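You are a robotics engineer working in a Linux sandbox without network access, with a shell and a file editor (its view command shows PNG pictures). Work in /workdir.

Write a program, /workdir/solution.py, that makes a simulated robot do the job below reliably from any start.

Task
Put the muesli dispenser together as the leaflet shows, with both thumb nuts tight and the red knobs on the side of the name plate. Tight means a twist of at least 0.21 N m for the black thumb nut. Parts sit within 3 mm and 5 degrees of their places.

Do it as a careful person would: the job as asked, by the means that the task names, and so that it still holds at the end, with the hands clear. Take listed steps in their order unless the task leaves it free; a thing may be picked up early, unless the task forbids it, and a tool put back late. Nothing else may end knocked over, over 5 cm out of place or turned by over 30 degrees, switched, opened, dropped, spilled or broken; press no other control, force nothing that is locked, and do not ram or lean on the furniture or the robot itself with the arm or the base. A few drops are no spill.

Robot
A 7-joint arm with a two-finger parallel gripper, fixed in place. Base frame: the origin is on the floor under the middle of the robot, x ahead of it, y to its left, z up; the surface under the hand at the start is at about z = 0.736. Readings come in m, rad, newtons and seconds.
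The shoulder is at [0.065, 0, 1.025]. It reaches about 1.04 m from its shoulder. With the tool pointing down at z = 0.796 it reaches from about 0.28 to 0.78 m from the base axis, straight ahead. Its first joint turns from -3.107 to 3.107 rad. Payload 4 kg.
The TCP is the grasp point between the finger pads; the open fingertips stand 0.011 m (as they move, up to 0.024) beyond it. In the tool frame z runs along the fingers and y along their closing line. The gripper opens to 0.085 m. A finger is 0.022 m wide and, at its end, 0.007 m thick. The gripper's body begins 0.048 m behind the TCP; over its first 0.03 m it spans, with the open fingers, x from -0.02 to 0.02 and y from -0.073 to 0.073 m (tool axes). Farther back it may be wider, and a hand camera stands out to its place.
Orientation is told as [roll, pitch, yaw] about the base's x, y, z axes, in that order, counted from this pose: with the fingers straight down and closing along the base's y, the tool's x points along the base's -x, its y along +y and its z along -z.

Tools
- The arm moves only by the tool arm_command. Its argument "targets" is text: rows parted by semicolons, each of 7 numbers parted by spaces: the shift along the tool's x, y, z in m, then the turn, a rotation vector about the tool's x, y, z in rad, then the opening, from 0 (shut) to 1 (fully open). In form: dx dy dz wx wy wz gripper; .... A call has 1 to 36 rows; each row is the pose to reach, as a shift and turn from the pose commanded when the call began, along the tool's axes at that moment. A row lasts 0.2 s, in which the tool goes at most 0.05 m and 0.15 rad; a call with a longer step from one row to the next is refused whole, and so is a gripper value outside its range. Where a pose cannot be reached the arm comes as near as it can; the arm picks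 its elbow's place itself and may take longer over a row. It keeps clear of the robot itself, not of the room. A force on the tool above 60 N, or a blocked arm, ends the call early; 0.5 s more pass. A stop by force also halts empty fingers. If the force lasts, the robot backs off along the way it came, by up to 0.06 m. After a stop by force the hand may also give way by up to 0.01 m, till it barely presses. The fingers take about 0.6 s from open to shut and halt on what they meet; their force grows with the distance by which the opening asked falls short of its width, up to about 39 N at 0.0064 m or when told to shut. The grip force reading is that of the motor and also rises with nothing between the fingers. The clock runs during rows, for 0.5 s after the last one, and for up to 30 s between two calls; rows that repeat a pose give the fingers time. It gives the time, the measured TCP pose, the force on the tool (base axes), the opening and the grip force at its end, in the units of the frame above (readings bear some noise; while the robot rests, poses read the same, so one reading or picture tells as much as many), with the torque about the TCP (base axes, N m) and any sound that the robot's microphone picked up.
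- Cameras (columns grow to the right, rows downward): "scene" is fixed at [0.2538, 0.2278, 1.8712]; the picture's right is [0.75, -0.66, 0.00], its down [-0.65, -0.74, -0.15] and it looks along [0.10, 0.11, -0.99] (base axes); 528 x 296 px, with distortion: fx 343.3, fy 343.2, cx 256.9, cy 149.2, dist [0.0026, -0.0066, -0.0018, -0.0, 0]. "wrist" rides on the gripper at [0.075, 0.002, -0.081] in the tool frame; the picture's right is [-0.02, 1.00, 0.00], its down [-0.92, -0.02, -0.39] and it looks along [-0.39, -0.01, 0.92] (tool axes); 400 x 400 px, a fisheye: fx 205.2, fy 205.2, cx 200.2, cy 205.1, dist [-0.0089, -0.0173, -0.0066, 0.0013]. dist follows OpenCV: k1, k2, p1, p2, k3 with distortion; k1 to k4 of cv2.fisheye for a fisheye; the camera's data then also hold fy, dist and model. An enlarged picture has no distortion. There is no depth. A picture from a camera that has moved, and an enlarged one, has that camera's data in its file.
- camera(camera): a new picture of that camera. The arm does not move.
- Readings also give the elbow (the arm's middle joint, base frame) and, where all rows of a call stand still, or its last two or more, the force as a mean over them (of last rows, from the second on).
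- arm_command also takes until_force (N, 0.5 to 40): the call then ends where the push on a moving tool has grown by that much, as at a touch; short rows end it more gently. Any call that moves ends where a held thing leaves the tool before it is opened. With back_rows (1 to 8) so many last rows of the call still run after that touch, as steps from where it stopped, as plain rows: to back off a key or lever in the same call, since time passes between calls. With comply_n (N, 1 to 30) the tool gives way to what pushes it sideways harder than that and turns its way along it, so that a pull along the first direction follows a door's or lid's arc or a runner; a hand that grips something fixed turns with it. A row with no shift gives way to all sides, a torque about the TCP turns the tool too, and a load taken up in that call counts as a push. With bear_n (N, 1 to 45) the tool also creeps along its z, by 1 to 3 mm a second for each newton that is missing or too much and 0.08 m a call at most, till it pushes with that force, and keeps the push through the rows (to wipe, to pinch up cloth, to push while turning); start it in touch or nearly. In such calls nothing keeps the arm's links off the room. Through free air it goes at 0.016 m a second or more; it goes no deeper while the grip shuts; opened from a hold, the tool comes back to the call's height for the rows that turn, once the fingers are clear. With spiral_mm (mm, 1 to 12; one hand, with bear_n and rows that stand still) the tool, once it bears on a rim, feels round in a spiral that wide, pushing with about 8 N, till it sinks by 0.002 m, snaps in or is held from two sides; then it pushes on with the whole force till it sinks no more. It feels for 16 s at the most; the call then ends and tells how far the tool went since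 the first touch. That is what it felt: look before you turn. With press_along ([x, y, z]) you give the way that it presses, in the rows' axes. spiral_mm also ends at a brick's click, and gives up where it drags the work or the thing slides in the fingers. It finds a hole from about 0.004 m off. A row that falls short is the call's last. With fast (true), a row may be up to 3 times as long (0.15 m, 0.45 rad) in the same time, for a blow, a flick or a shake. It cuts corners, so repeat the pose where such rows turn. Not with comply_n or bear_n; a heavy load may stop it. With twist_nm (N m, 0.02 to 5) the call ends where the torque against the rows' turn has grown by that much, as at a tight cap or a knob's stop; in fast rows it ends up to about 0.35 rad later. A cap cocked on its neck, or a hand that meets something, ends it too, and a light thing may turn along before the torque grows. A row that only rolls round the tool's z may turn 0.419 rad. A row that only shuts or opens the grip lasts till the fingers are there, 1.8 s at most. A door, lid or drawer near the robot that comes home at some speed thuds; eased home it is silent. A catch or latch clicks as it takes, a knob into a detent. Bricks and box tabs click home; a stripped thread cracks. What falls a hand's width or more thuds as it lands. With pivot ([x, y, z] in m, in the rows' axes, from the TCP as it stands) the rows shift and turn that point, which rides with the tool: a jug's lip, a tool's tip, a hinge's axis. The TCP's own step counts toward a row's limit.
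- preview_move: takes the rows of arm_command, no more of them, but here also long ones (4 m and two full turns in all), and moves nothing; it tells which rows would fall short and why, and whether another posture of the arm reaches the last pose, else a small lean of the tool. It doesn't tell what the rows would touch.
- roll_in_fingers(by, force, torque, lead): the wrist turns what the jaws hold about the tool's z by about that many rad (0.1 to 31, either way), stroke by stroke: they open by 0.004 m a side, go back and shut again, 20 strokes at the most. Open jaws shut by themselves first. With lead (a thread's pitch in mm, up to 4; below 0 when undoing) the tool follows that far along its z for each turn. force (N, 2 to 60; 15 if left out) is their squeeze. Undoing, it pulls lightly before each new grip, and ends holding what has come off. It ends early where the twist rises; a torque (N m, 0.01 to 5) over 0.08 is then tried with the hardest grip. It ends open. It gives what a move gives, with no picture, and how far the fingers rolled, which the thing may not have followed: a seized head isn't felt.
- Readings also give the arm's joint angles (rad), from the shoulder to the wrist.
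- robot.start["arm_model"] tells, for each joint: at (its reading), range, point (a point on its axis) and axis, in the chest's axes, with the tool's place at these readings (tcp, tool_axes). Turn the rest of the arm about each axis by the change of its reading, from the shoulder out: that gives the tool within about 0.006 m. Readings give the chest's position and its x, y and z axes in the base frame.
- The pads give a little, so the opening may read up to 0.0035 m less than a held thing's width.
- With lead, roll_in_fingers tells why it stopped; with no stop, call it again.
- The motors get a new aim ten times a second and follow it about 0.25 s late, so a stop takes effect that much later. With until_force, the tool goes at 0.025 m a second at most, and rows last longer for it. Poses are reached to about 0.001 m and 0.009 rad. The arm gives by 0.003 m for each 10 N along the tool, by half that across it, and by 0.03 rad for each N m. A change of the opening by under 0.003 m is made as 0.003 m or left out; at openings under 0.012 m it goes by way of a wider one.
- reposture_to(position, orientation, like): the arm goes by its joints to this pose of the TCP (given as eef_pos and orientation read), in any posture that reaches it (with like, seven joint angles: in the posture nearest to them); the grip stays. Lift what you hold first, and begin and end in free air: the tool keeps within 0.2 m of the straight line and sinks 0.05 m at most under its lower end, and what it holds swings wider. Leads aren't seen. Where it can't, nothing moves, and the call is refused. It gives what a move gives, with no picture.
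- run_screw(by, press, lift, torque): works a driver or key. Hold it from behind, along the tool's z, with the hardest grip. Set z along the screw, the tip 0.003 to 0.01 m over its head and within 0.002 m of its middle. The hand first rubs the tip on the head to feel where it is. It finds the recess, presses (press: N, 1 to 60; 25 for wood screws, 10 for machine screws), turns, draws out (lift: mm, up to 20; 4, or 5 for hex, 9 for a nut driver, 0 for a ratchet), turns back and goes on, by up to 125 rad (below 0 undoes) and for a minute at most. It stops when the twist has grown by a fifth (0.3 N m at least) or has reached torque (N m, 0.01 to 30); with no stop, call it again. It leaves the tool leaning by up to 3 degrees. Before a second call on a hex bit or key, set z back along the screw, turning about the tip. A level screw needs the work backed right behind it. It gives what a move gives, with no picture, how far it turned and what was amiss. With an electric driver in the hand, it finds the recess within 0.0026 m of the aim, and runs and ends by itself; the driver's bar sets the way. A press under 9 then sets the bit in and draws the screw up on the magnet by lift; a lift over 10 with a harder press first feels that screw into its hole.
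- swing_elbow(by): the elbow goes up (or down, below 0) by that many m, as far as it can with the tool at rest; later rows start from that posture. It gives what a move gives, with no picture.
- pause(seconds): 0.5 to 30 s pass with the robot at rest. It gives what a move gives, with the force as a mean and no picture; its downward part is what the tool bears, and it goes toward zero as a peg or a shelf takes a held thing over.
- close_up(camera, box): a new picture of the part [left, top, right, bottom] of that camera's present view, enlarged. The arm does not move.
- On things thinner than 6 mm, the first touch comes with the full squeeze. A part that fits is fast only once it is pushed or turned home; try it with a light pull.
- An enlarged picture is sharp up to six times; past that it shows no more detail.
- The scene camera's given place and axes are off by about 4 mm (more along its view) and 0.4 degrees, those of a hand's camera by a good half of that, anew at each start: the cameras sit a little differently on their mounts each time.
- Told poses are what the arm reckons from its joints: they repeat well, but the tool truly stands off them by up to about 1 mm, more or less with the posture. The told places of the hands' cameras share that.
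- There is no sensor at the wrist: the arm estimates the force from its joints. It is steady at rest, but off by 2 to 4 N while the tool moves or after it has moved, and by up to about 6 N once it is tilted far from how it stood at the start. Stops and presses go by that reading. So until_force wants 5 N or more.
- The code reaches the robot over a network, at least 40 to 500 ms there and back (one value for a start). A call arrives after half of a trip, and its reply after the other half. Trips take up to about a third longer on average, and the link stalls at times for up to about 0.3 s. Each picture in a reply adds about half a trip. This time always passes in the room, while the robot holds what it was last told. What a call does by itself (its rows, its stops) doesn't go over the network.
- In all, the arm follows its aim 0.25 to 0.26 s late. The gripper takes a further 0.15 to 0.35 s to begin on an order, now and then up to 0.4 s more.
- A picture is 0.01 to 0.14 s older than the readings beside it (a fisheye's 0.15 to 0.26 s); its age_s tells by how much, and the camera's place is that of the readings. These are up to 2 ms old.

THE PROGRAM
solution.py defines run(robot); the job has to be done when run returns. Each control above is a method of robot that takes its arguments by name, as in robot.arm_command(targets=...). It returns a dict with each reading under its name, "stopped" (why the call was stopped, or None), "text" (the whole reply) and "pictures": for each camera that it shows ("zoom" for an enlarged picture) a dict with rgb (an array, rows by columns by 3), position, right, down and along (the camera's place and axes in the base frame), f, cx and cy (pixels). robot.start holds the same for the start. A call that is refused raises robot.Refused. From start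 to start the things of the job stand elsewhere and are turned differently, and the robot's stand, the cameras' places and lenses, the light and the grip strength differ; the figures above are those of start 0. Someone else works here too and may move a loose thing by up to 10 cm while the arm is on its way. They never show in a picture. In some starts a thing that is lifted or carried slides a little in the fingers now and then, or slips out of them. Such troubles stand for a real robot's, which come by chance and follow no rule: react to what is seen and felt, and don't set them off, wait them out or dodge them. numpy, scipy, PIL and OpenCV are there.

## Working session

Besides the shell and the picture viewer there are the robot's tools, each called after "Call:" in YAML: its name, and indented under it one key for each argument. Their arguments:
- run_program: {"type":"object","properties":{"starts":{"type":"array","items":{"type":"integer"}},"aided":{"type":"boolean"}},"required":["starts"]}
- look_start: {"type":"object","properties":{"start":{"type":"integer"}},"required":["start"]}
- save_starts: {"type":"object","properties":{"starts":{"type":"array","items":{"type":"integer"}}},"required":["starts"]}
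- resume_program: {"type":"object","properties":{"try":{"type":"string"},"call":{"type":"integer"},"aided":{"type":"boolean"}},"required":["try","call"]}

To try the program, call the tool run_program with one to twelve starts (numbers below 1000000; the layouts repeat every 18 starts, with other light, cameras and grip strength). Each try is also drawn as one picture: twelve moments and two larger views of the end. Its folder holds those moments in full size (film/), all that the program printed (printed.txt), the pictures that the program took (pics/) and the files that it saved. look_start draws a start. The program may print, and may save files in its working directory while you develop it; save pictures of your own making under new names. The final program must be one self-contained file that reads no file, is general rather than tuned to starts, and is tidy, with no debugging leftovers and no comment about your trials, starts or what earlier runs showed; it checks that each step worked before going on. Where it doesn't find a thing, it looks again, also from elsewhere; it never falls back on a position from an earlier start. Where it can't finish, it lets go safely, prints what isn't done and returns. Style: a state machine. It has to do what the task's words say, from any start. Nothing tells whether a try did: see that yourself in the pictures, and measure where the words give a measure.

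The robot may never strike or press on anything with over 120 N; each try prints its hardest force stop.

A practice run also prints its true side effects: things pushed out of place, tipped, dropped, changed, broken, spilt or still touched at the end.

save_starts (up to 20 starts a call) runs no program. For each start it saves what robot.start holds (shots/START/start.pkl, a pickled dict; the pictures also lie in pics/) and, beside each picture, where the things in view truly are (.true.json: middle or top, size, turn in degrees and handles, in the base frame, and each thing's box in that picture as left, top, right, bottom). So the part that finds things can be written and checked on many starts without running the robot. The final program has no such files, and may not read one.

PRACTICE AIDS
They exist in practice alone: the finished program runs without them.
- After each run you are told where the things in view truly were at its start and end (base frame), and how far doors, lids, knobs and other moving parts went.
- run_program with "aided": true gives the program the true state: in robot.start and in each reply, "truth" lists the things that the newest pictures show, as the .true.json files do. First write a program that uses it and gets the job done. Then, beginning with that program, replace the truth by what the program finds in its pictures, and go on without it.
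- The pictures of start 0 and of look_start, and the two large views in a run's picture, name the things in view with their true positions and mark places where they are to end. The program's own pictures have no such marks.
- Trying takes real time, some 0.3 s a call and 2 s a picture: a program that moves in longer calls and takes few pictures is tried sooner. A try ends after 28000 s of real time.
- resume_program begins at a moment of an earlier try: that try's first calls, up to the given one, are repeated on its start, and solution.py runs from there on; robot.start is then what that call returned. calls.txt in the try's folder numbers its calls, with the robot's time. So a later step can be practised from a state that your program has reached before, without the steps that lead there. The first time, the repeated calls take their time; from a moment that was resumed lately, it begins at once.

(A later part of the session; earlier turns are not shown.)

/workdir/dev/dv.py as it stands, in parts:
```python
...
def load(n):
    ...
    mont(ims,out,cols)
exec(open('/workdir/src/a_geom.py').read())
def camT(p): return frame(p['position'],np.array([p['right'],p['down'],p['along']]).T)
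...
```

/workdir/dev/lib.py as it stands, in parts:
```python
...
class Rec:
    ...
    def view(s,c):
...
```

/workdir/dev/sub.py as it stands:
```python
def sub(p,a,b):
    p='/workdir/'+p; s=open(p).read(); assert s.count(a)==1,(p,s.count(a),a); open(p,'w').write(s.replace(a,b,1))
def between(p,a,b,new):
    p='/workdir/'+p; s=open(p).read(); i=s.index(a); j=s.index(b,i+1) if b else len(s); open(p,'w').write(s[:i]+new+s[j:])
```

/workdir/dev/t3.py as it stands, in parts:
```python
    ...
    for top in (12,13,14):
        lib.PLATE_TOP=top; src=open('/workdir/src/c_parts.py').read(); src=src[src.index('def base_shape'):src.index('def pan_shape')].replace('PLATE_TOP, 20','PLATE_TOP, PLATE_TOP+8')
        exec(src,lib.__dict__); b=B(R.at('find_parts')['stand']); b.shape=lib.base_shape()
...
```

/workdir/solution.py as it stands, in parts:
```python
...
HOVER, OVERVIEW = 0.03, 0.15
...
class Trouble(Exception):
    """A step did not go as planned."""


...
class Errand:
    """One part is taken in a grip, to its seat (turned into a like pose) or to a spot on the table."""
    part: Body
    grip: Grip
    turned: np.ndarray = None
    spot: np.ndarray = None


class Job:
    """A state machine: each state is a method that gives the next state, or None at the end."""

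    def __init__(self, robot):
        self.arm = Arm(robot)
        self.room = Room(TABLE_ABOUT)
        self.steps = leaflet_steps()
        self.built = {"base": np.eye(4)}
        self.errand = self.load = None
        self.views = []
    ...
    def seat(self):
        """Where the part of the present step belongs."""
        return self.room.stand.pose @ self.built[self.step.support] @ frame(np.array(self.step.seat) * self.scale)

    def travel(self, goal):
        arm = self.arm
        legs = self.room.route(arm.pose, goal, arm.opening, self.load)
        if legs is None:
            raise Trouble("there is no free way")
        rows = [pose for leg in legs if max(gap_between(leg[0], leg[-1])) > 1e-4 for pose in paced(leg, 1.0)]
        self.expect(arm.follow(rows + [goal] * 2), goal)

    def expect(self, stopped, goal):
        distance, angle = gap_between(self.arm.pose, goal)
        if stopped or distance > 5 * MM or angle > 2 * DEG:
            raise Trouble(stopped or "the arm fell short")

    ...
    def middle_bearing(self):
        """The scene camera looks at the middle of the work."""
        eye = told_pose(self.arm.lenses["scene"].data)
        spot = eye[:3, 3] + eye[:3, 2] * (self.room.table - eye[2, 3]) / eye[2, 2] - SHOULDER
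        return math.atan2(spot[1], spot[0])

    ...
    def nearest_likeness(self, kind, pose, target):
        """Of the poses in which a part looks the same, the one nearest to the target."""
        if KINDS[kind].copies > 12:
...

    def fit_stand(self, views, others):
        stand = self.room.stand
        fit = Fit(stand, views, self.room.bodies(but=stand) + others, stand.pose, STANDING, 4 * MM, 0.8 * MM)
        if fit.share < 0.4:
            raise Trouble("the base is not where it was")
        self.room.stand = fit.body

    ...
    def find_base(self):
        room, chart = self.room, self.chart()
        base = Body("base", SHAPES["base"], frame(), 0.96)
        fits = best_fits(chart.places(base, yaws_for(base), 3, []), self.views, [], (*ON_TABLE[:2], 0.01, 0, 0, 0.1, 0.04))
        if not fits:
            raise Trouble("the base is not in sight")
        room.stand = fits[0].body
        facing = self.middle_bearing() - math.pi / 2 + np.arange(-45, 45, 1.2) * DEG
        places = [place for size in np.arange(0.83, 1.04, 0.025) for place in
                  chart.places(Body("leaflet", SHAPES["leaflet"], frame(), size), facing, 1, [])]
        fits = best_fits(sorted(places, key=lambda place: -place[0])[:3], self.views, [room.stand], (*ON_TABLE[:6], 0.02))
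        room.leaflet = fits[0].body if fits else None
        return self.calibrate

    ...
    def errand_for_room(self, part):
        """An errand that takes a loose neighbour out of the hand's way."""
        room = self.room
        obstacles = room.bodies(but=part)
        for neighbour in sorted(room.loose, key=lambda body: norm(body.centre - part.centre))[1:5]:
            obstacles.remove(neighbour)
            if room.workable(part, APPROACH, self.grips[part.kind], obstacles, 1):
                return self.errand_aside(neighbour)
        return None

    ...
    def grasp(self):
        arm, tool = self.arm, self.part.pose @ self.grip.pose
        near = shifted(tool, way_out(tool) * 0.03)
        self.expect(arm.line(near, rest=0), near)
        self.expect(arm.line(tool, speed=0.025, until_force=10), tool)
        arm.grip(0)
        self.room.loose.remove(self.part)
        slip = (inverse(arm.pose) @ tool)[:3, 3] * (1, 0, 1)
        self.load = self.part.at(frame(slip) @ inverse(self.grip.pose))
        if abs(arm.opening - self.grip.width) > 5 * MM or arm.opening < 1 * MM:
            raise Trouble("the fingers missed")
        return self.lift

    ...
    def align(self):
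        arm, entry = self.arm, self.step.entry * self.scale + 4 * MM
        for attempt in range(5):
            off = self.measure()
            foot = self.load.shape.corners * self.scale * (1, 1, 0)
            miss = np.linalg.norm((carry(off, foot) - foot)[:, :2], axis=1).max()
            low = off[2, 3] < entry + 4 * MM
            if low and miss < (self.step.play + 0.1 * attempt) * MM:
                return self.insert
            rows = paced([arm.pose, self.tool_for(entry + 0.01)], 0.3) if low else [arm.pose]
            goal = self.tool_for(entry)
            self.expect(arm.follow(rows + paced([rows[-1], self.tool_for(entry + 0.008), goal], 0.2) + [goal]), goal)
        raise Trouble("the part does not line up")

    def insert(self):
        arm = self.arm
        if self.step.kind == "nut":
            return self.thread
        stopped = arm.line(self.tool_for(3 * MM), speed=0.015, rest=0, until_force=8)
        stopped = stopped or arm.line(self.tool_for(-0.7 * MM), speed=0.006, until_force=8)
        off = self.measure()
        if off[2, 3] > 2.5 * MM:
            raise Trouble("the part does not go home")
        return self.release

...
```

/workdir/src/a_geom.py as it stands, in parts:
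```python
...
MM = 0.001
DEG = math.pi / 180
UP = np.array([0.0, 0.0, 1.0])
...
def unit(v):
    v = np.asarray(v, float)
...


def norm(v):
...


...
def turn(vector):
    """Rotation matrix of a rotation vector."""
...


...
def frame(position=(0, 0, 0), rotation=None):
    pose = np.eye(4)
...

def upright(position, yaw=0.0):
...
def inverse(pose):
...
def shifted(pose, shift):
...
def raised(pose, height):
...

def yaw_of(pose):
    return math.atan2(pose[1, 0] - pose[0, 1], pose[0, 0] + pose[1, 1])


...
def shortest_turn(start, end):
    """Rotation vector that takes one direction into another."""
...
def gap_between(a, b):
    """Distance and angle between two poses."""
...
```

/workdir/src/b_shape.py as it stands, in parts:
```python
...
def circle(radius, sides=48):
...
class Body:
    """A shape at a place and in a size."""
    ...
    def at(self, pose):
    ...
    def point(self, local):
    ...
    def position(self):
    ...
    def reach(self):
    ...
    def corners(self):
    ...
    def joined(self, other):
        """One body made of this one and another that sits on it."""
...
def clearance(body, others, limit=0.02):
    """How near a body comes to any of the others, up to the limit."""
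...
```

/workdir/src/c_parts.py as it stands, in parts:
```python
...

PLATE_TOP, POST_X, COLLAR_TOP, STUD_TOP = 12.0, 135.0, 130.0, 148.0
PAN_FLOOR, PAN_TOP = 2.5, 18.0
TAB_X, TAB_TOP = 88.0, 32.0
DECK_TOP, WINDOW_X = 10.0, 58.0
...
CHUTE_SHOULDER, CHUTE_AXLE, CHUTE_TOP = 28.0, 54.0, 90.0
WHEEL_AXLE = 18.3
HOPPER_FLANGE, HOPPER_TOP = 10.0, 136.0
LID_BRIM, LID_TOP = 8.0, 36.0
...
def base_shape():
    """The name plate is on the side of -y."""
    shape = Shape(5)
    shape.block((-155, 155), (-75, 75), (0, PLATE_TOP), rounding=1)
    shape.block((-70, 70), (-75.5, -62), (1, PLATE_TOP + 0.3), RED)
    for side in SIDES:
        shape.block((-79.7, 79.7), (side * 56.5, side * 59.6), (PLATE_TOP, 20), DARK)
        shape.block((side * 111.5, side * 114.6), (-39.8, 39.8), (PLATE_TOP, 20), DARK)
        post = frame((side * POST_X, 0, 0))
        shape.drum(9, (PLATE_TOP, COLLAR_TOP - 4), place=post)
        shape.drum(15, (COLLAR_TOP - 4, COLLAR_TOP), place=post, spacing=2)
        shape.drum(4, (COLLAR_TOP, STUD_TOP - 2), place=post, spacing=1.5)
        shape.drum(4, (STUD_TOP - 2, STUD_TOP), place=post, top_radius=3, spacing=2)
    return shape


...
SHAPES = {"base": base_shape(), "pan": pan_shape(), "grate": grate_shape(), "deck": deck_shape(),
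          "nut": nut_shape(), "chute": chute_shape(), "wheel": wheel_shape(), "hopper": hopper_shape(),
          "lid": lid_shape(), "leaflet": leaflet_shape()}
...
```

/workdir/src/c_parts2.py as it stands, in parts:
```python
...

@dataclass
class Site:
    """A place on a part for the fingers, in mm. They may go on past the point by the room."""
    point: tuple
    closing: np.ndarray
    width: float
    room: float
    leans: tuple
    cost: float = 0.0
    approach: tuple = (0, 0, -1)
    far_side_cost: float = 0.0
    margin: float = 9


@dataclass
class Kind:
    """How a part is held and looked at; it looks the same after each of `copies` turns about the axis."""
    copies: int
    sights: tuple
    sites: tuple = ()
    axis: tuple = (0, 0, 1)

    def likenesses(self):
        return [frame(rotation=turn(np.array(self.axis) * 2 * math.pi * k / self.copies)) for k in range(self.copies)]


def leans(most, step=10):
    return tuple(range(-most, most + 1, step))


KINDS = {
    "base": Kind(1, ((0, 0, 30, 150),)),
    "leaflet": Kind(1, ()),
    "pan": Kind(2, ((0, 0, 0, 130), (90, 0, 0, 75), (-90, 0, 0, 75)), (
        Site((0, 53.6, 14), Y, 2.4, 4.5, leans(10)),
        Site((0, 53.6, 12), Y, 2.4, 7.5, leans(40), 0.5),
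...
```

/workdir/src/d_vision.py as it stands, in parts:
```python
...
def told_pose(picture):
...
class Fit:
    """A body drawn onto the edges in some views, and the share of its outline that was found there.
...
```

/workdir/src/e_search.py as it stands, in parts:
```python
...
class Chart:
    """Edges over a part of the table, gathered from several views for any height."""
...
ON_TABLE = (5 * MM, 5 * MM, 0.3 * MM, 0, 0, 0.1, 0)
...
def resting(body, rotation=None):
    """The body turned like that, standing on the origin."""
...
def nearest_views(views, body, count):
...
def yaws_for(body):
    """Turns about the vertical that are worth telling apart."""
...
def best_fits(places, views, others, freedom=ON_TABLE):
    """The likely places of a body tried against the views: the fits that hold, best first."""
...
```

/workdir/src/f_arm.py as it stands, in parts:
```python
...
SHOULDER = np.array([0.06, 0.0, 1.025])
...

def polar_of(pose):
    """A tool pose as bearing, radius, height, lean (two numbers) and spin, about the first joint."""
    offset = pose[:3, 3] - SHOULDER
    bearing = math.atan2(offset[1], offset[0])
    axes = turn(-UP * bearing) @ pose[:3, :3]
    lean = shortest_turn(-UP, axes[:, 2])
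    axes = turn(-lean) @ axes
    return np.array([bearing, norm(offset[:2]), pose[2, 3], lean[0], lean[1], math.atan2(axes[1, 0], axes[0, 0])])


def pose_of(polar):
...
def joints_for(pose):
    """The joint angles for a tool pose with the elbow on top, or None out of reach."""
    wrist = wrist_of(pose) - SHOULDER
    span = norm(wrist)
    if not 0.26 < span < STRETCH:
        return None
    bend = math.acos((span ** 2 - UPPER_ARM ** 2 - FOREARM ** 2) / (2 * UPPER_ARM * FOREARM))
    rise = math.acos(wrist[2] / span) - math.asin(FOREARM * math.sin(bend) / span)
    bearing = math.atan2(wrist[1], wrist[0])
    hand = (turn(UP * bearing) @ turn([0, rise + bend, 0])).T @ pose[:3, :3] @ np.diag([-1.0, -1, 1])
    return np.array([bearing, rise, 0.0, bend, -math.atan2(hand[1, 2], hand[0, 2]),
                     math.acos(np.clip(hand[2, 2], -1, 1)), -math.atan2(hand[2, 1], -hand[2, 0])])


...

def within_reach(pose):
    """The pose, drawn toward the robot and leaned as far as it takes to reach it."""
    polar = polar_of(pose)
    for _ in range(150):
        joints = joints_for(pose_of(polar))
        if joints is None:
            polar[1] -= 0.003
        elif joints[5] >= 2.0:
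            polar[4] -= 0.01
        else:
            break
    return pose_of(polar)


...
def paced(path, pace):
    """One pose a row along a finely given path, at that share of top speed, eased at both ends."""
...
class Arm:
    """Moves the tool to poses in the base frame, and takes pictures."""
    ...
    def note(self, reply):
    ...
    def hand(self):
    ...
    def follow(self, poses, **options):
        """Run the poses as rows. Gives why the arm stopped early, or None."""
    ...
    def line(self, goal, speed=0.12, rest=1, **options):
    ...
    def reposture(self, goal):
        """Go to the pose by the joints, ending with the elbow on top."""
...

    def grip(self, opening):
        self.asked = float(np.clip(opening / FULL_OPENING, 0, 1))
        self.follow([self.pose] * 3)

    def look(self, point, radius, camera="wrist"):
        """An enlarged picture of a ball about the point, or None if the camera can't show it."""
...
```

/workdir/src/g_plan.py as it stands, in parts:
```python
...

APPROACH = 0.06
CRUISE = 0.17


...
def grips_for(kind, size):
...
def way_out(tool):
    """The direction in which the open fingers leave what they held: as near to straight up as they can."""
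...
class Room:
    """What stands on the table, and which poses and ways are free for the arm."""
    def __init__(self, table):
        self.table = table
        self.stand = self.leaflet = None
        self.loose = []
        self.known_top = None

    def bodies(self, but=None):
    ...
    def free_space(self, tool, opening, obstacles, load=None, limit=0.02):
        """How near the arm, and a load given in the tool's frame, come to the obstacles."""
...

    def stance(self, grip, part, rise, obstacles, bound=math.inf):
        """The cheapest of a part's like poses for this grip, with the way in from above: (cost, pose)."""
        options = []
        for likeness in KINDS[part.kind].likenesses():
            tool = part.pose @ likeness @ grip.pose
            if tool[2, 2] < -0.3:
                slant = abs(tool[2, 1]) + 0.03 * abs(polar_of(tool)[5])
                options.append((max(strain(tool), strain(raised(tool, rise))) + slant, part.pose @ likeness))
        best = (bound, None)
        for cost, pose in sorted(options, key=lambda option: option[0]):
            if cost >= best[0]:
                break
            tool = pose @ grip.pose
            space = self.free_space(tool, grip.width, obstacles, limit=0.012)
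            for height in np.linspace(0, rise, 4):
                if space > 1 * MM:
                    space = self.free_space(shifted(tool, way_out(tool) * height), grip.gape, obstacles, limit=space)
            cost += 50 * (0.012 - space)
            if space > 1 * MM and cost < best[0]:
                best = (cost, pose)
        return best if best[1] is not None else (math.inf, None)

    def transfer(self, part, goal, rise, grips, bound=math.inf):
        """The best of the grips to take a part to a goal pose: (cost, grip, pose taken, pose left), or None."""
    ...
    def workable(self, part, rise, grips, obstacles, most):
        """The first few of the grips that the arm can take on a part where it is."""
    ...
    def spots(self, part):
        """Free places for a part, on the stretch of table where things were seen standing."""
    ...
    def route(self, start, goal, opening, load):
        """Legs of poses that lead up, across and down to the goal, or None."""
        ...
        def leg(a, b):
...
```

```bash
cd /workdir; python - <<'E'
import sys; sys.path.insert(0,'dev')
from sub import *
sub('src/c_parts.py','12.0, 135.0, 130.0, 148.0','13.3, 135.0, 130.7, 148.7')
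sub('src/c_parts.py','PAN_FLOOR, PAN_TOP = 2.5, 18.0','RAIL_TOP = 21.0\nPAN_FLOOR, PAN_TOP = 3.3, 18.0')
sub('src/c_parts.py','(side * 56.5, side * 59.6), (PLATE_TOP, 20)','(side * 56.5, side * 59.6), (PLATE_TOP, RAIL_TOP)')
sub('src/c_parts.py','(-39.8, 39.8), (PLATE_TOP, 20)','(-39.8, 39.8), (PLATE_TOP, RAIL_TOP)')
between('src/c_parts2.py','@dataclass\nclass Step',None,'''@dataclass
class Step:
    """A part goes to the seat (mm) on a support. It enters that far above, with that much play."""
    name: str
    kind: str
    support: str
    seat: tuple
    entry: float
    play: float


# The pan goes in corner first and slides up to the rails there: shifts in mm, tilts in degrees.
CORNER_FIRST = ((3, 3, 19, 3.1, -1.6), (3, 3, 10.2, 3.1, -1.6), (-1, -1, 10.2, 3.1, -1.6), (-1, -1, 3.5, 0, 0))
# A wheel may go into its slots turned about its axle, where that helps the arm to reach.
WHEEL_TURNS = (0, 4, -4, 15, -15, 30, -30)
THREAD_PITCH = 1.25


def leaflet_steps():
    pair = (("left", -1), ("right", 1))
    steps = [Step("pan", "pan", "base", (0, 0, PLATE_TOP), 14, 1.5),
             Step("grate", "grate", "pan", (0, 0, PAN_FLOOR), PAN_TOP - PAN_FLOOR, 2),
             Step("deck", "deck", "base", (0, 0, COLLAR_TOP), STUD_TOP - COLLAR_TOP, 1)]
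    steps += [Step(f"{side} nut", "nut", "base", (x * POST_X, 0, COLLAR_TOP + DECK_TOP),
                   STUD_TOP - COLLAR_TOP - DECK_TOP, 1) for side, x in pair]
    steps += [Step(f"{side} chute", "chute", "deck", (x * WINDOW_X, 0, DECK_TOP - CHUTE_SHOULDER),
                   CHUTE_SHOULDER, 1.5) for side, x in pair]
    steps += [Step(f"{side} wheel", "wheel", f"{side} chute", (0, 0, CHUTE_AXLE),
                   CHUTE_TOP - CHUTE_AXLE + WHEEL_AXLE, 1.5) for side, _ in pair]
    steps += [Step(f"{side} hopper", "hopper", f"{side} chute", (0, 0, CHUTE_TOP - HOPPER_FLANGE),
                   HOPPER_FLANGE, 1.4) for side, _ in pair]
    steps += [Step(f"{side} lid", "lid", f"{side} hopper", (0, 0, HOPPER_TOP - LID_BRIM),
                   LID_BRIM, 2) for side, _ in pair]
    return steps
''')
between('src/f_arm.py','    return np.array([bearing, rise, 0.0, bend,','def within_reach','''    flip = 1 if hand[0, 2] > -0.1 * abs(hand[1, 2]) else -1
    return np.array([bearing, rise, 0.0, bend, -math.atan2(flip * hand[1, 2], flip * hand[0, 2]),
                     flip * math.acos(np.clip(hand[2, 2], -1, 1)), -math.atan2(flip * hand[2, 1], -flip * hand[2, 0])])


def strain(pose):
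    """A cost that grows toward the ends of the joints' ranges and for a straight wrist; infinite beyond the ends."""
    joints = joints_for(pose)
    if joints is None or abs(joints[6]) > 2.85 or abs(joints[5]) >= 2.0 or abs(polar_of(pose)[5] - joints[6]) > 1.7:
        return math.inf
    straight = np.clip(0.5 - joints[5], 0, 0.4) * (1 + abs(joints[4]))
    return max(0, 0.6 - joints[3]) + max(0, abs(joints[6]) - 2.4) + 2 * max(0, joints[5] - 1.85) + straight


''')
between('src/g_plan.py','    def stance(self','        best = (bound, None)','''    def stance(self, grip, part, rise, obstacles, bound=math.inf):
        """The cheapest of a part's like poses for this grip, with the way in from above: (cost, pose)."""
        options = []
        swings = (-LEAST_SWING, LEAST_SWING) if part.kind == "nut" and part.position[2] > self.table + 0.1 else ()
        for likeness in KINDS[part.kind].likenesses():
            tool = part.pose @ likeness @ grip.pose
            if tool[2, 2] < -0.3:
                slant = abs(tool[2, 1]) + 0.03 * abs(polar_of(tool)[5])
                poses = [tool, raised(tool, rise)] + [swung(tool, part.position, swing) for swing in swings]
                options.append((max(map(strain, poses)) + slant, part.pose @ likeness))
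''')
sub('src/g_plan.py','np.linspace(0, rise, 4)','np.linspace(0, max(rise + HOVER, APPROACH), 4)')
sub('src/g_plan.py','APPROACH = 0.06\nCRUISE = 0.17\n','HOVER, APPROACH, OVERVIEW, CRUISE = 0.025, 0.06, 0.15, 0.17\nLEAST_SWING = 0.6\n')
sub('src/a_geom.py','def yaw_of','''def swung(pose, point, angle):
    """The pose turned about the vertical through a point."""
    return upright(point, angle) @ shifted(pose, -point)


def yaw_of''')
E
cat > src/h_job.py <<'E'


# ------------------------------------------------------------------- the job

TABLE_ABOUT = 0.74
IN_HAND = (1.5 * MM, 0.3 * MM, 0.7 * MM, 0.7 * DEG, 3 * DEG, 0.2 * DEG, 0)
SLID = (6 * MM, 0.3 * MM, 6 * MM, 1.5 * DEG, 8 * DEG, 0.2 * DEG, 0)
SEATED = (1 * MM, 1 * MM, 0.3 * MM, 0.2 * DEG, 0.2 * DEG, 1 * DEG, 0)
STANDING = (1.5 * MM, 1.5 * MM, 0.5 * MM, 0, 0, 0.5 * DEG, 0)
LOOSE = (4 * MM, 4 * MM, 4 * MM, 0.1, 0.1, 0.1, 0)
NUDGES = np.vstack([(0, 0), circle(1.3, 6)[[0, 3, 1, 4, 2, 5]], circle(2.3, 12)[1::2]])
TIGHT = 0.28
MOST_ERRANDS, MOST_TROUBLES = 9, 16


class Trouble(Exception):
    """A step did not go as planned."""


@dataclass
class Errand:
    """One part is taken in a grip, to its seat (turned into a like pose) or to a spot on the table."""
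    part: Body
    grip: Grip
    turned: np.ndarray = None
    spot: np.ndarray = None
    misses: int = 0


class Job:
    """A state machine: each state is a method that gives the next state, or None at the end."""

    def __init__(self, robot):
        self.arm = Arm(robot)
        self.room = Room(TABLE_ABOUT)
        self.steps = leaflet_steps()
        self.built = {"base": np.eye(4)}
        self.grips = {}
        self.errand = self.load = self.gripped = self.focus = None
        self.views = []
        self.errands = self.troubles = 0

    def run(self):
        state = self.unfold
        while state:
            try:
                state = self.enter(state)
            except (Trouble, self.arm.robot.Refused) as trouble:
                print(f"{state.__name__}: {trouble}")
                self.troubles += 1
                state = None if state == self.finish else self.recover if self.troubles < MOST_TROUBLES else self.finish
        print("Not done: " + ", ".join(step.name for step in self.steps) if self.steps else "The dispenser is put together.")

    def enter(self, state):
        return state()

    # ---- what is known

    @property
    def step(self):
        return self.steps[0]

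    @property
    def scale(self):
        return self.room.stand.size * MM

    @property
    def part(self):
        return self.errand.part

    @property
    def grip(self):
        return self.errand.grip

    @property
    def entry(self):
        """The height over its seat at which the part of the present step is still free."""
        return self.step.entry * self.scale + 4 * MM

    def held(self):
        return self.load.at(self.arm.pose @ self.load.pose)

    def seat(self):
        """Where the part of the present step belongs."""
        return self.room.stand.pose @ self.built[self.step.support] @ frame(np.array(self.step.seat) * self.scale)

    def seats(self):
        turns = WHEEL_TURNS if self.step.kind == "wheel" else (0,)
        return [self.seat() @ frame(rotation=turn(Y * angle * DEG)) for angle in turns]

    def aim(self, x=0.0, y=0.0, z=0.0, tilt=(0, 0, 0)):
        """A pose for the load, set off from its seat; after each miss the aim lies a little elsewhere."""
        nudge = NUDGES[self.errand.misses] * self.step.play * MM
        return raised(self.seat() @ frame((*nudge, 0)) @ self.errand.turned @ frame((x, y, 0), turn(tilt)), z)

    def tool_for(self, pose):
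        return pose @ inverse(self.load.pose)

    def missing(self):
        kinds = [step.kind for step in self.steps]
        for body in self.room.loose:
            kinds.remove(body.kind)
        return kinds

    def middle_bearing(self):
        """The scene camera looks at the middle of the work."""
        eye = told_pose(self.arm.lenses["scene"].data)
        return bearing_of(eye[:3, 3] + eye[:3, 2] * (self.room.table - eye[2, 3]) / eye[2, 2])[0]

    # ---- moving

    def expect(self, stopped, goal):
        distance, angle = gap_between(self.arm.pose, goal)
        if stopped or distance > 5 * MM or angle > 2.5 * DEG:
            raise Trouble(stopped or "the arm fell short")

    def move(self, goal, **options):
        self.expect(self.arm.line(goal, **options), goal)

    def travel(self, goal):
        arm = self.arm
        legs = self.room.route(arm.pose, goal, arm.opening, self.load)
        if legs is None:
            raise Trouble("there is no free way")
        rows = [pose for leg in legs if max(gap_between(leg[0], leg[-1])) > 1e-4 for pose in paced(leg, 1.0)]
        self.expect(arm.follow(rows + [goal] * 2), goal)

    def touch(self, goal, speed, force=8):
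        """Go toward the goal; tells whether something was met on the way."""
        stopped = self.arm.line(goal, speed=speed, rest=0, until_force=force)
        if self.load and not self.holds():
            raise Trouble("the part left the fingers")
        return bool(stopped)

    def holds(self):
        return self.arm.opening > 1 * MM and abs(self.arm.opening - self.grip.width) < 5 * MM

    def lookout(self, bearing, radius, height=0.39, lean=15 * DEG, spin=0.0):
        room = self.room
        pose = within_reach(pose_of([bearing, radius, room.table + height, 0, -lean, spin]))
        for _ in range(12):
            if room.free_space(pose, self.arm.opening, room.bodies(), limit=0.04) < 0.03:
                pose = within_reach(raised(pose, 0.02))
        return pose

    def let_go(self):
        arm = self.arm
        self.part.pose, self.load = self.held().pose, None
        self.room.loose.append(self.part)
        arm.grip(self.grip.gape)
        self.move(within_reach(shifted(arm.pose, way_out(arm.pose) * 0.05)), speed=0.06)

    # ---- looking

    def views_of(self, body):
        views = [self.arm.look(body.point(sight[:3]), sight[3] * body.size * MM) for sight in KINDS[body.kind].sights]
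        return [view for view in views if view]

    def look_down(self, outward):
        spot = (self.arm.pose @ self.arm.eye)[:3, 3] * (1, 1, 0) + UP * self.room.table
        return self.arm.look(spot + unit((spot - SHOULDER) * (1, 1, 0)) * outward, 0.23)

    def chart(self):
        if self.focus is not None:
            return Chart(self.views, self.room.table, self.focus, 0.3)
        return Chart(self.views, self.room.table, np.mean([view.pose[:3, 3] for view in self.views], 0), 0.64)

    def fit_stand(self, views, others):
        room = self.room
        stand = room.stand.at(raised(room.stand.pose, room.table - room.stand.position[2]))
        fit = Fit(stand, views, room.bodies(but=room.stand) + others, stand.pose, STANDING, 4 * MM, 0.8 * MM)
        if fit.count > 40:
            if fit.share < 0.35:
                raise Trouble("the base is not where it was")
            room.stand = fit.body

    def fit_load(self, views):
        """Find how the part sits in the fingers, near to how it was gripped or else slid."""
        tool, others = self.arm.pose, self.room.bodies()
        pinch, held = tool @ self.grip.pinch, self.load.at(tool @ self.gripped)
        fit = Fit(held, views, others, pinch, IN_HAND, 4 * MM, 0.7 * MM)
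        if fit.share < 0.75:
            slides = [pinch @ frame((0, 0, out * MM), turn(Y * angle * DEG))
                      for out, angle in ((0, 0), (6, 0), (0, 7), (0, -7), (0, 18), (0, -18))]
            slid = max((Fit(held.at(slide @ inverse(pinch) @ held.pose), views, others, slide, SLID, 8 * MM, 0.7 * MM)
                        for slide in slides), key=lambda other: other.share)
            if slid.share > fit.share + (0.3 if held.shape.glossy else 0.12):
                fit, self.gripped = slid, inverse(tool) @ slid.body.pose
        if fit.share < 0.3:
            raise Trouble("the part is not seen in the fingers")
        self.load = fit.body.at(inverse(tool) @ fit.body.pose)

    def measure(self):
        """Look at the load and the stand; gives the load's height over its seat."""
        views = self.views_of(self.held())
        self.fit_load(views)
        self.fit_stand(views, [self.held()])
        return self.height()

    def height(self):
        return self.held().position[2] - self.seat()[2, 3]

    # ---- choosing an errand

    def direct_errand(self, parts):
        for seat in self.seats():
            best, bound = None, math.inf
            for part in parts:
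                plan = self.room.transfer(part, seat, self.entry, self.grips[part.kind], bound)
                if plan:
                    bound, grip, part.pose, left = plan
                    best = Errand(part, grip, turned=inverse(self.seat()) @ left)
            if best:
                return best
        return None

    def errand_aside(self, part, onward):
        """An errand to a free spot; with onward, to one from which the part can go on to its seat."""
        room, obstacles, grips = self.room, self.room.bodies(but=part), self.grips[part.kind]
        takers = room.workable(part, APPROACH, grips, obstacles, 8)
        leavers = (room.workable(part.at(seat), self.entry, grips, obstacles, 6) for seat in self.seats())
        leavers = next(filter(None, leavers), []) if onward and takers else []
        for spot in room.spots(part) if takers and (leavers or not onward) else ():
            best, bound = None, math.inf
            for yaw in np.arange(0, 2 * math.pi, 30 * DEG)[:1 if KINDS[part.kind].copies > 12 else None]:
                there = part.at(upright(spot, yaw) @ resting(part).pose)
                later = min([grip.cost + room.stance(grip, there, APPROACH, obstacles)[0] for grip in leavers], default=0)
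                plan = later < bound and room.transfer(part, there.pose, APPROACH, takers, bound - later)
                if plan:
                    bound, best = plan[0] + later, plan
            if best:
                part.pose = best[2]
                return Errand(part, best[1], spot=best[3])
        return None

    def errand_for_room(self, part):
        """An errand that takes a loose neighbour out of the hand's way."""
        room, obstacles, grips = self.room, self.room.bodies(but=part), self.grips[part.kind]
        if not room.workable(part, APPROACH, grips, obstacles, 1):
            for neighbour in sorted(room.loose, key=lambda body: norm(body.centre - part.centre))[1:5]:
                obstacles.remove(neighbour)
                if room.workable(part, APPROACH, grips, obstacles, 1):
                    return self.errand_aside(neighbour, False)
        return None

    # ---- states: finding things

    def unfold(self):
        arm = self.arm
        arm.line(within_reach(raised(arm.pose, max(self.room.table + 0.39 - arm.pose[2, 3], 0))), speed=0.2)
        if arm.joints[1] < 0 or abs(arm.joints[2]) > 0.6:
            arm.reposture(self.lookout(self.middle_bearing(), 0.45))
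        return self.survey

    def survey(self):
        self.views, self.focus = [], None
        middle = self.middle_bearing() + (0, 7, -7)[self.troubles % 3] * DEG
        for radius, bearings, outwards in ((0.6, (55, 33, 11, -11, -33, -55), (0.04, 0.26)),
                                           (0.33, (-51, -17, 17, 51), (0.04,))):
            for bearing in bearings:
                self.travel(self.lookout(middle + bearing * DEG, radius))
                self.views += filter(None, map(self.look_down, outwards))
        return self.review if self.grips else self.find_base

    def find_base(self):
        room, chart = self.room, self.chart()
        base = Body("base", SHAPES["base"], frame(), 0.96)
        fits = best_fits(chart.places(base, yaws_for(base), 3, []), self.views, [], (*ON_TABLE[:2], 0.01, 0, 0, 0.1, 0.04))
        if not fits:
            raise Trouble("the base is not in sight")
        room.stand = fits[0].body
        facing = self.middle_bearing() - math.pi / 2 + np.arange(-45, 45, 1.2) * DEG
        places = [place for size in np.arange(0.83, 1.04, 0.025) for place in
                  chart.places(Body("leaflet", SHAPES["leaflet"], frame(), size), facing, 1, [])]
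        fits = best_fits(sorted(places, key=lambda place: -place[0])[:3], self.views, [room.stand], (*ON_TABLE[:6], 0.02))
        room.leaflet = fits[0].body if fits else None
        return self.calibrate

    def calibrate(self):
        room, views = self.room, []
        bearing, radius = bearing_of(room.stand.position)
        for spin, height, lean, inward in ((2.4, 0.27, 0, 0), (1.3, 0.22, 0.3, 0.1), (0, 0.36, 0.1, 0),
                                           (-1.3, 0.22, 0, 0.03), (-2.4, 0.26, 0.4, 0.1)):
            self.travel(self.lookout(bearing, min(radius - inward, 0.58), height, lean, spin))
            views += self.views_of(room.stand)
        calibrate(self.arm.lenses["wrist"], [room.stand], views + nearest_views(self.views, room.stand, 4), [])
        room.table = room.stand.position[2]
        if room.leaflet:
            fits = best_fits([(1, room.leaflet.at(raised(room.leaflet.pose, room.table - room.leaflet.position[2])))],
                             self.views, [room.stand], (*ON_TABLE[:6], 0.02))
            room.leaflet = fits[0].body if fits else room.leaflet
        self.grips = {kind: grips_for(kind, room.stand.size) for kind in KINDS}
        return self.find_parts

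    def look_about(self):
        self.views = []
        bearing, radius = bearing_of(self.focus)
        for aside, inward in ((-0.09, 0.12), (0, 0), (0.09, 0.12)):
            self.travel(self.lookout(bearing + aside / radius, np.clip(radius - inward, 0.33, 0.62)))
            self.views += filter(None, [self.arm.look(self.focus * (1, 1, 0) + UP * self.room.table, 0.23)])
        return self.review

    def review(self):
        """Forget the parts that are no longer where they were, and follow the stand if it was moved."""
        room = self.room
        for body in [room.stand] + room.loose:
            others = room.bodies(but=body)
            fit = Fit(body, nearest_views(self.views, body, 3), others, body.pose, SEATED, 3 * MM, 2 * MM)
            if fit.count > 30 and fit.share < 0.45:
                if body is room.stand:
                    stand = resting(body)
                    fits = best_fits(self.chart().places(stand, yaws_for(stand), 3, []), self.views, others)
                    room.stand = fits[0].body if fits else body
                else:
                    room.loose.remove(body)
        return self.find_parts

    def find_parts(self):
        room, chart = self.room, self.chart()
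        for kind in ("deck", "pan", "grate", "hopper", "lid", "chute", "wheel", "nut"):
            if kind in self.missing():
                body = resting(Body(kind, SHAPES[kind], frame(), room.stand.size))
                for fit in best_fits(chart.places(body, yaws_for(body), 5, room.bodies()), self.views, room.bodies()):
                    apart = all(norm(fit.body.centre - other.centre) > 0.03 for other in room.loose)
                    if kind in self.missing() and apart and clearance(fit.body, room.bodies()) > -2 * MM:
                        room.loose.append(fit.body)
        room.note_top()
        if self.missing() and self.focus is not None:
            return self.survey
        if self.missing() and self.troubles < 2:
            raise Trouble("not in sight: " + ", ".join(self.missing()))
        return self.choose

    # ---- states: taking a part

    def choose(self):
        self.errands += 1
        if not self.steps or self.errands > MOST_ERRANDS:
            return self.finish
        parts = sorted((body for body in self.room.loose if body.kind == self.step.kind),
                       key=lambda body: norm(body.centre - self.seat()[:3, 3]))
        self.focus = parts[0].centre if parts else None
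        if parts and clearance(parts[0].at(self.seat()), parts[:1]) < 0.01:
            parts = parts[:1]
        errands = itertools.chain([self.direct_errand(parts)], (self.errand_aside(part, True) for part in parts),
                                  map(self.errand_for_room, parts))
        self.errand = next(filter(None, errands), None)
        if not self.errand:
            raise Trouble(f"there is no way to take the {self.step.name}")
        self.focus = self.part.centre
        return self.approach

    def approach(self):
        room, part, views = self.room, self.part, []
        freedom = ON_TABLE if part.corners()[:, 2].min() < room.table + 3 * MM else LOOSE
        for height in (OVERVIEW, APPROACH):
            tool = part.pose @ self.grip.pose
            self.travel(within_reach(shifted(tool, way_out(tool) * height)))
            if height == OVERVIEW:
                self.arm.raise_elbow()
                self.arm.grip(self.grip.gape)
            fresh = self.views_of(part)
            views += fresh
            fit = max((Fit(part.at(part.seat((0, 0, 0), angle * DEG)), views, room.bodies(but=part),
                           frame(part.position), freedom, 4 * MM, 0.8 * MM)
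                       for angle in ((0, 90) if part.kind == "chute" else (0,))), key=lambda other: other.share)
            if Fit(fit.body, fresh, room.bodies(but=part), fit.body.pose, SEATED, 2 * MM, 1.5 * MM).share < 0.45:
                raise Trouble(f"the {part.kind} is not where it was")
            turned, part.pose = gap_between(fit.body.pose, part.pose)[1], fit.body.pose
            if turned > 45 * DEG:
                return self.choose
        return self.grasp

    def grasp(self):
        arm, tool = self.arm, self.part.pose @ self.grip.pose
        self.move(shifted(tool, way_out(tool) * 0.03), rest=0)
        self.move(tool, speed=0.025, until_force=10)
        arm.grip(0)
        if not self.holds():
            raise Trouble("the fingers missed")
        self.room.loose.remove(self.part)
        self.gripped = frame((inverse(arm.pose) @ tool)[:3, 3] * (1, 0, 1)) @ inverse(self.grip.pose)
        self.load = self.part.at(self.gripped)
        return self.lift

    def lift(self):
        self.move(raised(self.arm.pose, APPROACH), speed=0.08)
        self.fit_load(self.views_of(self.held()))
        return self.bring if self.errand.spot is None else self.set_down

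    def set_down(self):
        spot = self.errand.spot
        self.travel(self.tool_for(raised(spot, 0.03)))
        self.fit_load(self.views_of(self.held()))
        if not self.touch(self.tool_for(raised(spot, 4 * MM)), 0.025):
            self.touch(self.tool_for(raised(spot, -1 * MM)), 0.006)
        self.let_go()
        self.part.pose = spot
        return self.choose

    # ---- states: fitting a part

    def bring(self):
        self.travel(within_reach(self.tool_for(self.aim(z=self.entry + HOVER))))
        return self.align

    def align(self):
        arm = self.arm
        for attempt in range(6):
            low = self.measure() < self.entry + 4 * MM
            miss = np.linalg.norm((self.held().corners() - self.load.at(self.aim()).corners())[:, :2], axis=1).max()
            if low and miss < (0.4 * self.step.play + 0.15 * attempt) * MM:
                return self.start_thread if self.step.kind == "nut" else self.insert
            # The arm makes no very short moves, so each correction goes by way of a pose higher up.
            above, goal = (self.tool_for(self.aim(z=self.entry + more)) for more in (8 * MM, 0))
            self.expect(arm.follow(paced([arm.pose, above], 0.2) + paced([above, goal], 0.15) + [goal]), goal)
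        raise Trouble("the part does not line up")

    def insert(self):
        for x, y, z, *tilt in CORNER_FIRST if self.step.kind == "pan" else ((0, 0, 3, 0, 0),):
            met = self.touch(self.tool_for(self.aim(x * MM, y * MM, z * self.scale, np.array([*tilt, 0]) * DEG)), 0.015)
        if not met or self.height() < 5 * MM:
            self.touch(self.tool_for(self.aim(z=-0.7 * MM)), 0.006)
        return self.release if self.measure() < 2.7 * MM else self.retry

    def retry(self):
        self.move(raised(self.arm.pose, max(self.entry - self.height(), 4 * MM)), speed=0.04)
        if self.errand.misses + 1 == len(NUDGES):
            raise Trouble("the part does not go home")
        self.errand.misses += 1
        return self.align

    def stroke(self, direction, sink=0.0):
        """Swing the hand about the stud as far as it is free to go, sinking by so much a radian."""
        arm, stud, poses = self.arm, self.held().position, [self.arm.pose]
        for angle in np.arange(0.1, 3.3, 0.1):
            pose = raised(swung(arm.pose, stud, direction * angle), -min(sink * angle, max(self.height(), 0)))
            if (strain(pose) > 0.6 or direction * polar_of(pose)[5] > 1.6
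                    or self.room.free_space(pose, self.grip.gape, self.room.bodies(), limit=2 * MM) < 0.5 * MM):
                break
            poses.append(pose)
        if len(poses) > 1:
            self.expect(arm.follow(paced(poses, 1.0)), poses[-1])
        return 0.1 * (len(poses) - 1)

    def start_thread(self):
        self.touch(self.tool_for(self.aim(z=self.entry - 7 * MM)), 0.005, force=6)
        self.stroke(-1, THREAD_PITCH * self.scale / (2 * math.pi))
        started = self.arm.pose
        self.move(raised(started, 1 * MM), speed=0.005)
        if not self.touch(raised(started, 6 * MM), 0.004, force=6):
            self.errand.turned = upright((0, 0, 0), yaw_of(inverse(self.seat()) @ self.held().pose) + 1.2)
            return self.retry
        self.move(raised(started, 0.5 * MM), speed=0.005)
        return self.tighten

    def tighten(self):
        """Turn till the fingers slip on the nut; the twist that goes when they open is the nut's."""
        arm, turned = self.arm, 0.0
        for _ in range(60):
            twist = arm.torque[2]
            arm.grip(self.grip.width + 0.012)
            if twist - arm.torque[2] > TIGHT and turned > 20:
                self.load = self.load.at(inverse(arm.pose) @ self.seat())
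                return self.release
            if turned > 60:
                break
            self.stroke(1)
            arm.grip(0)
            if not self.holds():
                raise Trouble("the nut left its stud")
            turned += self.stroke(-1, THREAD_PITCH * self.scale / (2 * math.pi))
        raise Trouble("the nut does not get tight")

    def release(self):
        self.let_go()
        return self.check

    def check(self):
        room, part, views = self.room, self.part, self.views_of(self.part)
        self.fit_stand(views, [])
        seat, others = self.seat(), room.bodies(but=part)
        home = seat @ self.errand.turned
        free = Fit(part, views, others, part.pose, LOOSE, 4 * MM, 0.8 * MM)
        fit = Fit(part.at(home), views, others, home, SEATED, 2 * MM, 0.8 * MM)
        if fit.share < free.share - (0.3 if part.shape.glossy else 0.08):
            fit = free
        part.pose = nearest_likeness(part.kind, fit.body.pose, seat)
        distance, angle = gap_between(part.pose, seat)
        if part.kind == "wheel":
            angle = norm(shortest_turn(part.pose[:3, 1], seat[:3, 1]))
        if fit.share < 0.3 or distance > 2.5 * MM or angle > 4 * DEG:
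            raise Trouble(f"the {self.step.name} is not in its place")
        room.loose.remove(part)
        local = inverse(room.stand.pose) @ part.pose
        self.built[self.step.name] = upright((*local[:2, 3], (inverse(room.stand.pose) @ seat)[2, 3]), yaw_of(local))
        room.stand = room.stand.joined(part)
        self.steps.pop(0)
        self.errands, self.errand = 0, None
        return self.choose

    # ---- states: when something went wrong, and the end

    def recover(self):
        arm = self.arm
        if self.load and self.holds() and self.errand.spot is None:
            self.errand.spot = self.part.pose
            if not self.touch(within_reach(raised(arm.pose, APPROACH)), 0.025, force=10):
                return self.set_down
        if self.load:
            self.focus = arm.pose[:3, 3]
        self.empty_hand()
        return self.survey if self.focus is None else self.look_about

    def empty_hand(self):
        """Lower what is held till it rests, open the fingers and draw them up."""
        arm = self.arm
        if self.load and self.holds():
            arm.line(raised(arm.pose, self.room.table - self.held().corners()[:, 2].min()), speed=0.025, until_force=8)
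        self.load = None
        if arm.asked == 0:
            arm.grip(self.grip.gape)
        arm.line(within_reach(shifted(arm.pose, way_out(arm.pose) * APPROACH)), speed=0.025, until_force=15)

    def finish(self):
        self.empty_hand()
        self.travel(self.lookout(self.middle_bearing() + 0.9, 0.38, 0.45))


def run(robot):
    Job(robot).run()
E
python - <<'E'
import sys; sys.path.insert(0,'dev')
from sub import *
sub('src/f_arm.py','''def polar_of(pose):
    """A tool pose as bearing, radius, height, lean (two numbers) and spin, about the first joint."""
    offset = pose[:3, 3] - SHOULDER
    bearing = math.atan2(offset[1], offset[0])
''','''def bearing_of(point):
    """Bearing and distance of a point from the first joint's axis."""
    offset = point - SHOULDER
    return math.atan2(offset[1], offset[0]), norm(offset[:2])


def polar_of(pose):
    """A tool pose as bearing, radius, height, lean (two numbers) and spin, about the first joint."""
    bearing, radius = bearing_of(pose[:3, 3])
''')
sub('src/f_arm.py','[bearing, norm(offset[:2]), pose[2, 3]','[bearing, radius, pose[2, 3]')
sub('src/f_arm.py','    def grip(self, opening):','''    def raise_elbow(self):
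        if abs(self.joints[2]) > 1.0:
            self.note(self.robot.swing_elbow(by=0.3))

    def grip(self, opening):''')
sub('src/g_plan.py','        self.known_top = None\n','''        self.known_top = np.zeros((0, 2))

    def note_top(self):
        """The table reaches at least as far as the things that stand on it."""
        feet = np.vstack([self.known_top] + [body.corners()[:, :2] for body in self.bodies()])
        self.known_top = cv2.convexHull(feet.astype(np.float32))[:, 0]
''')
sub('src/c_parts2.py','@dataclass\nclass Step','''def nearest_likeness(kind, pose, target):
    """Of the poses in which a part looks the same, the one nearest to the target."""
    if KINDS[kind].copies > 12:
        return pose @ upright((0, 0, 0), yaw_of(inverse(pose) @ target))
    return min((pose @ like for like in KINDS[kind].likenesses()), key=lambda like: gap_between(like, target)[1])


@dataclass
class Step''')
E
```

```text
(no output)
```

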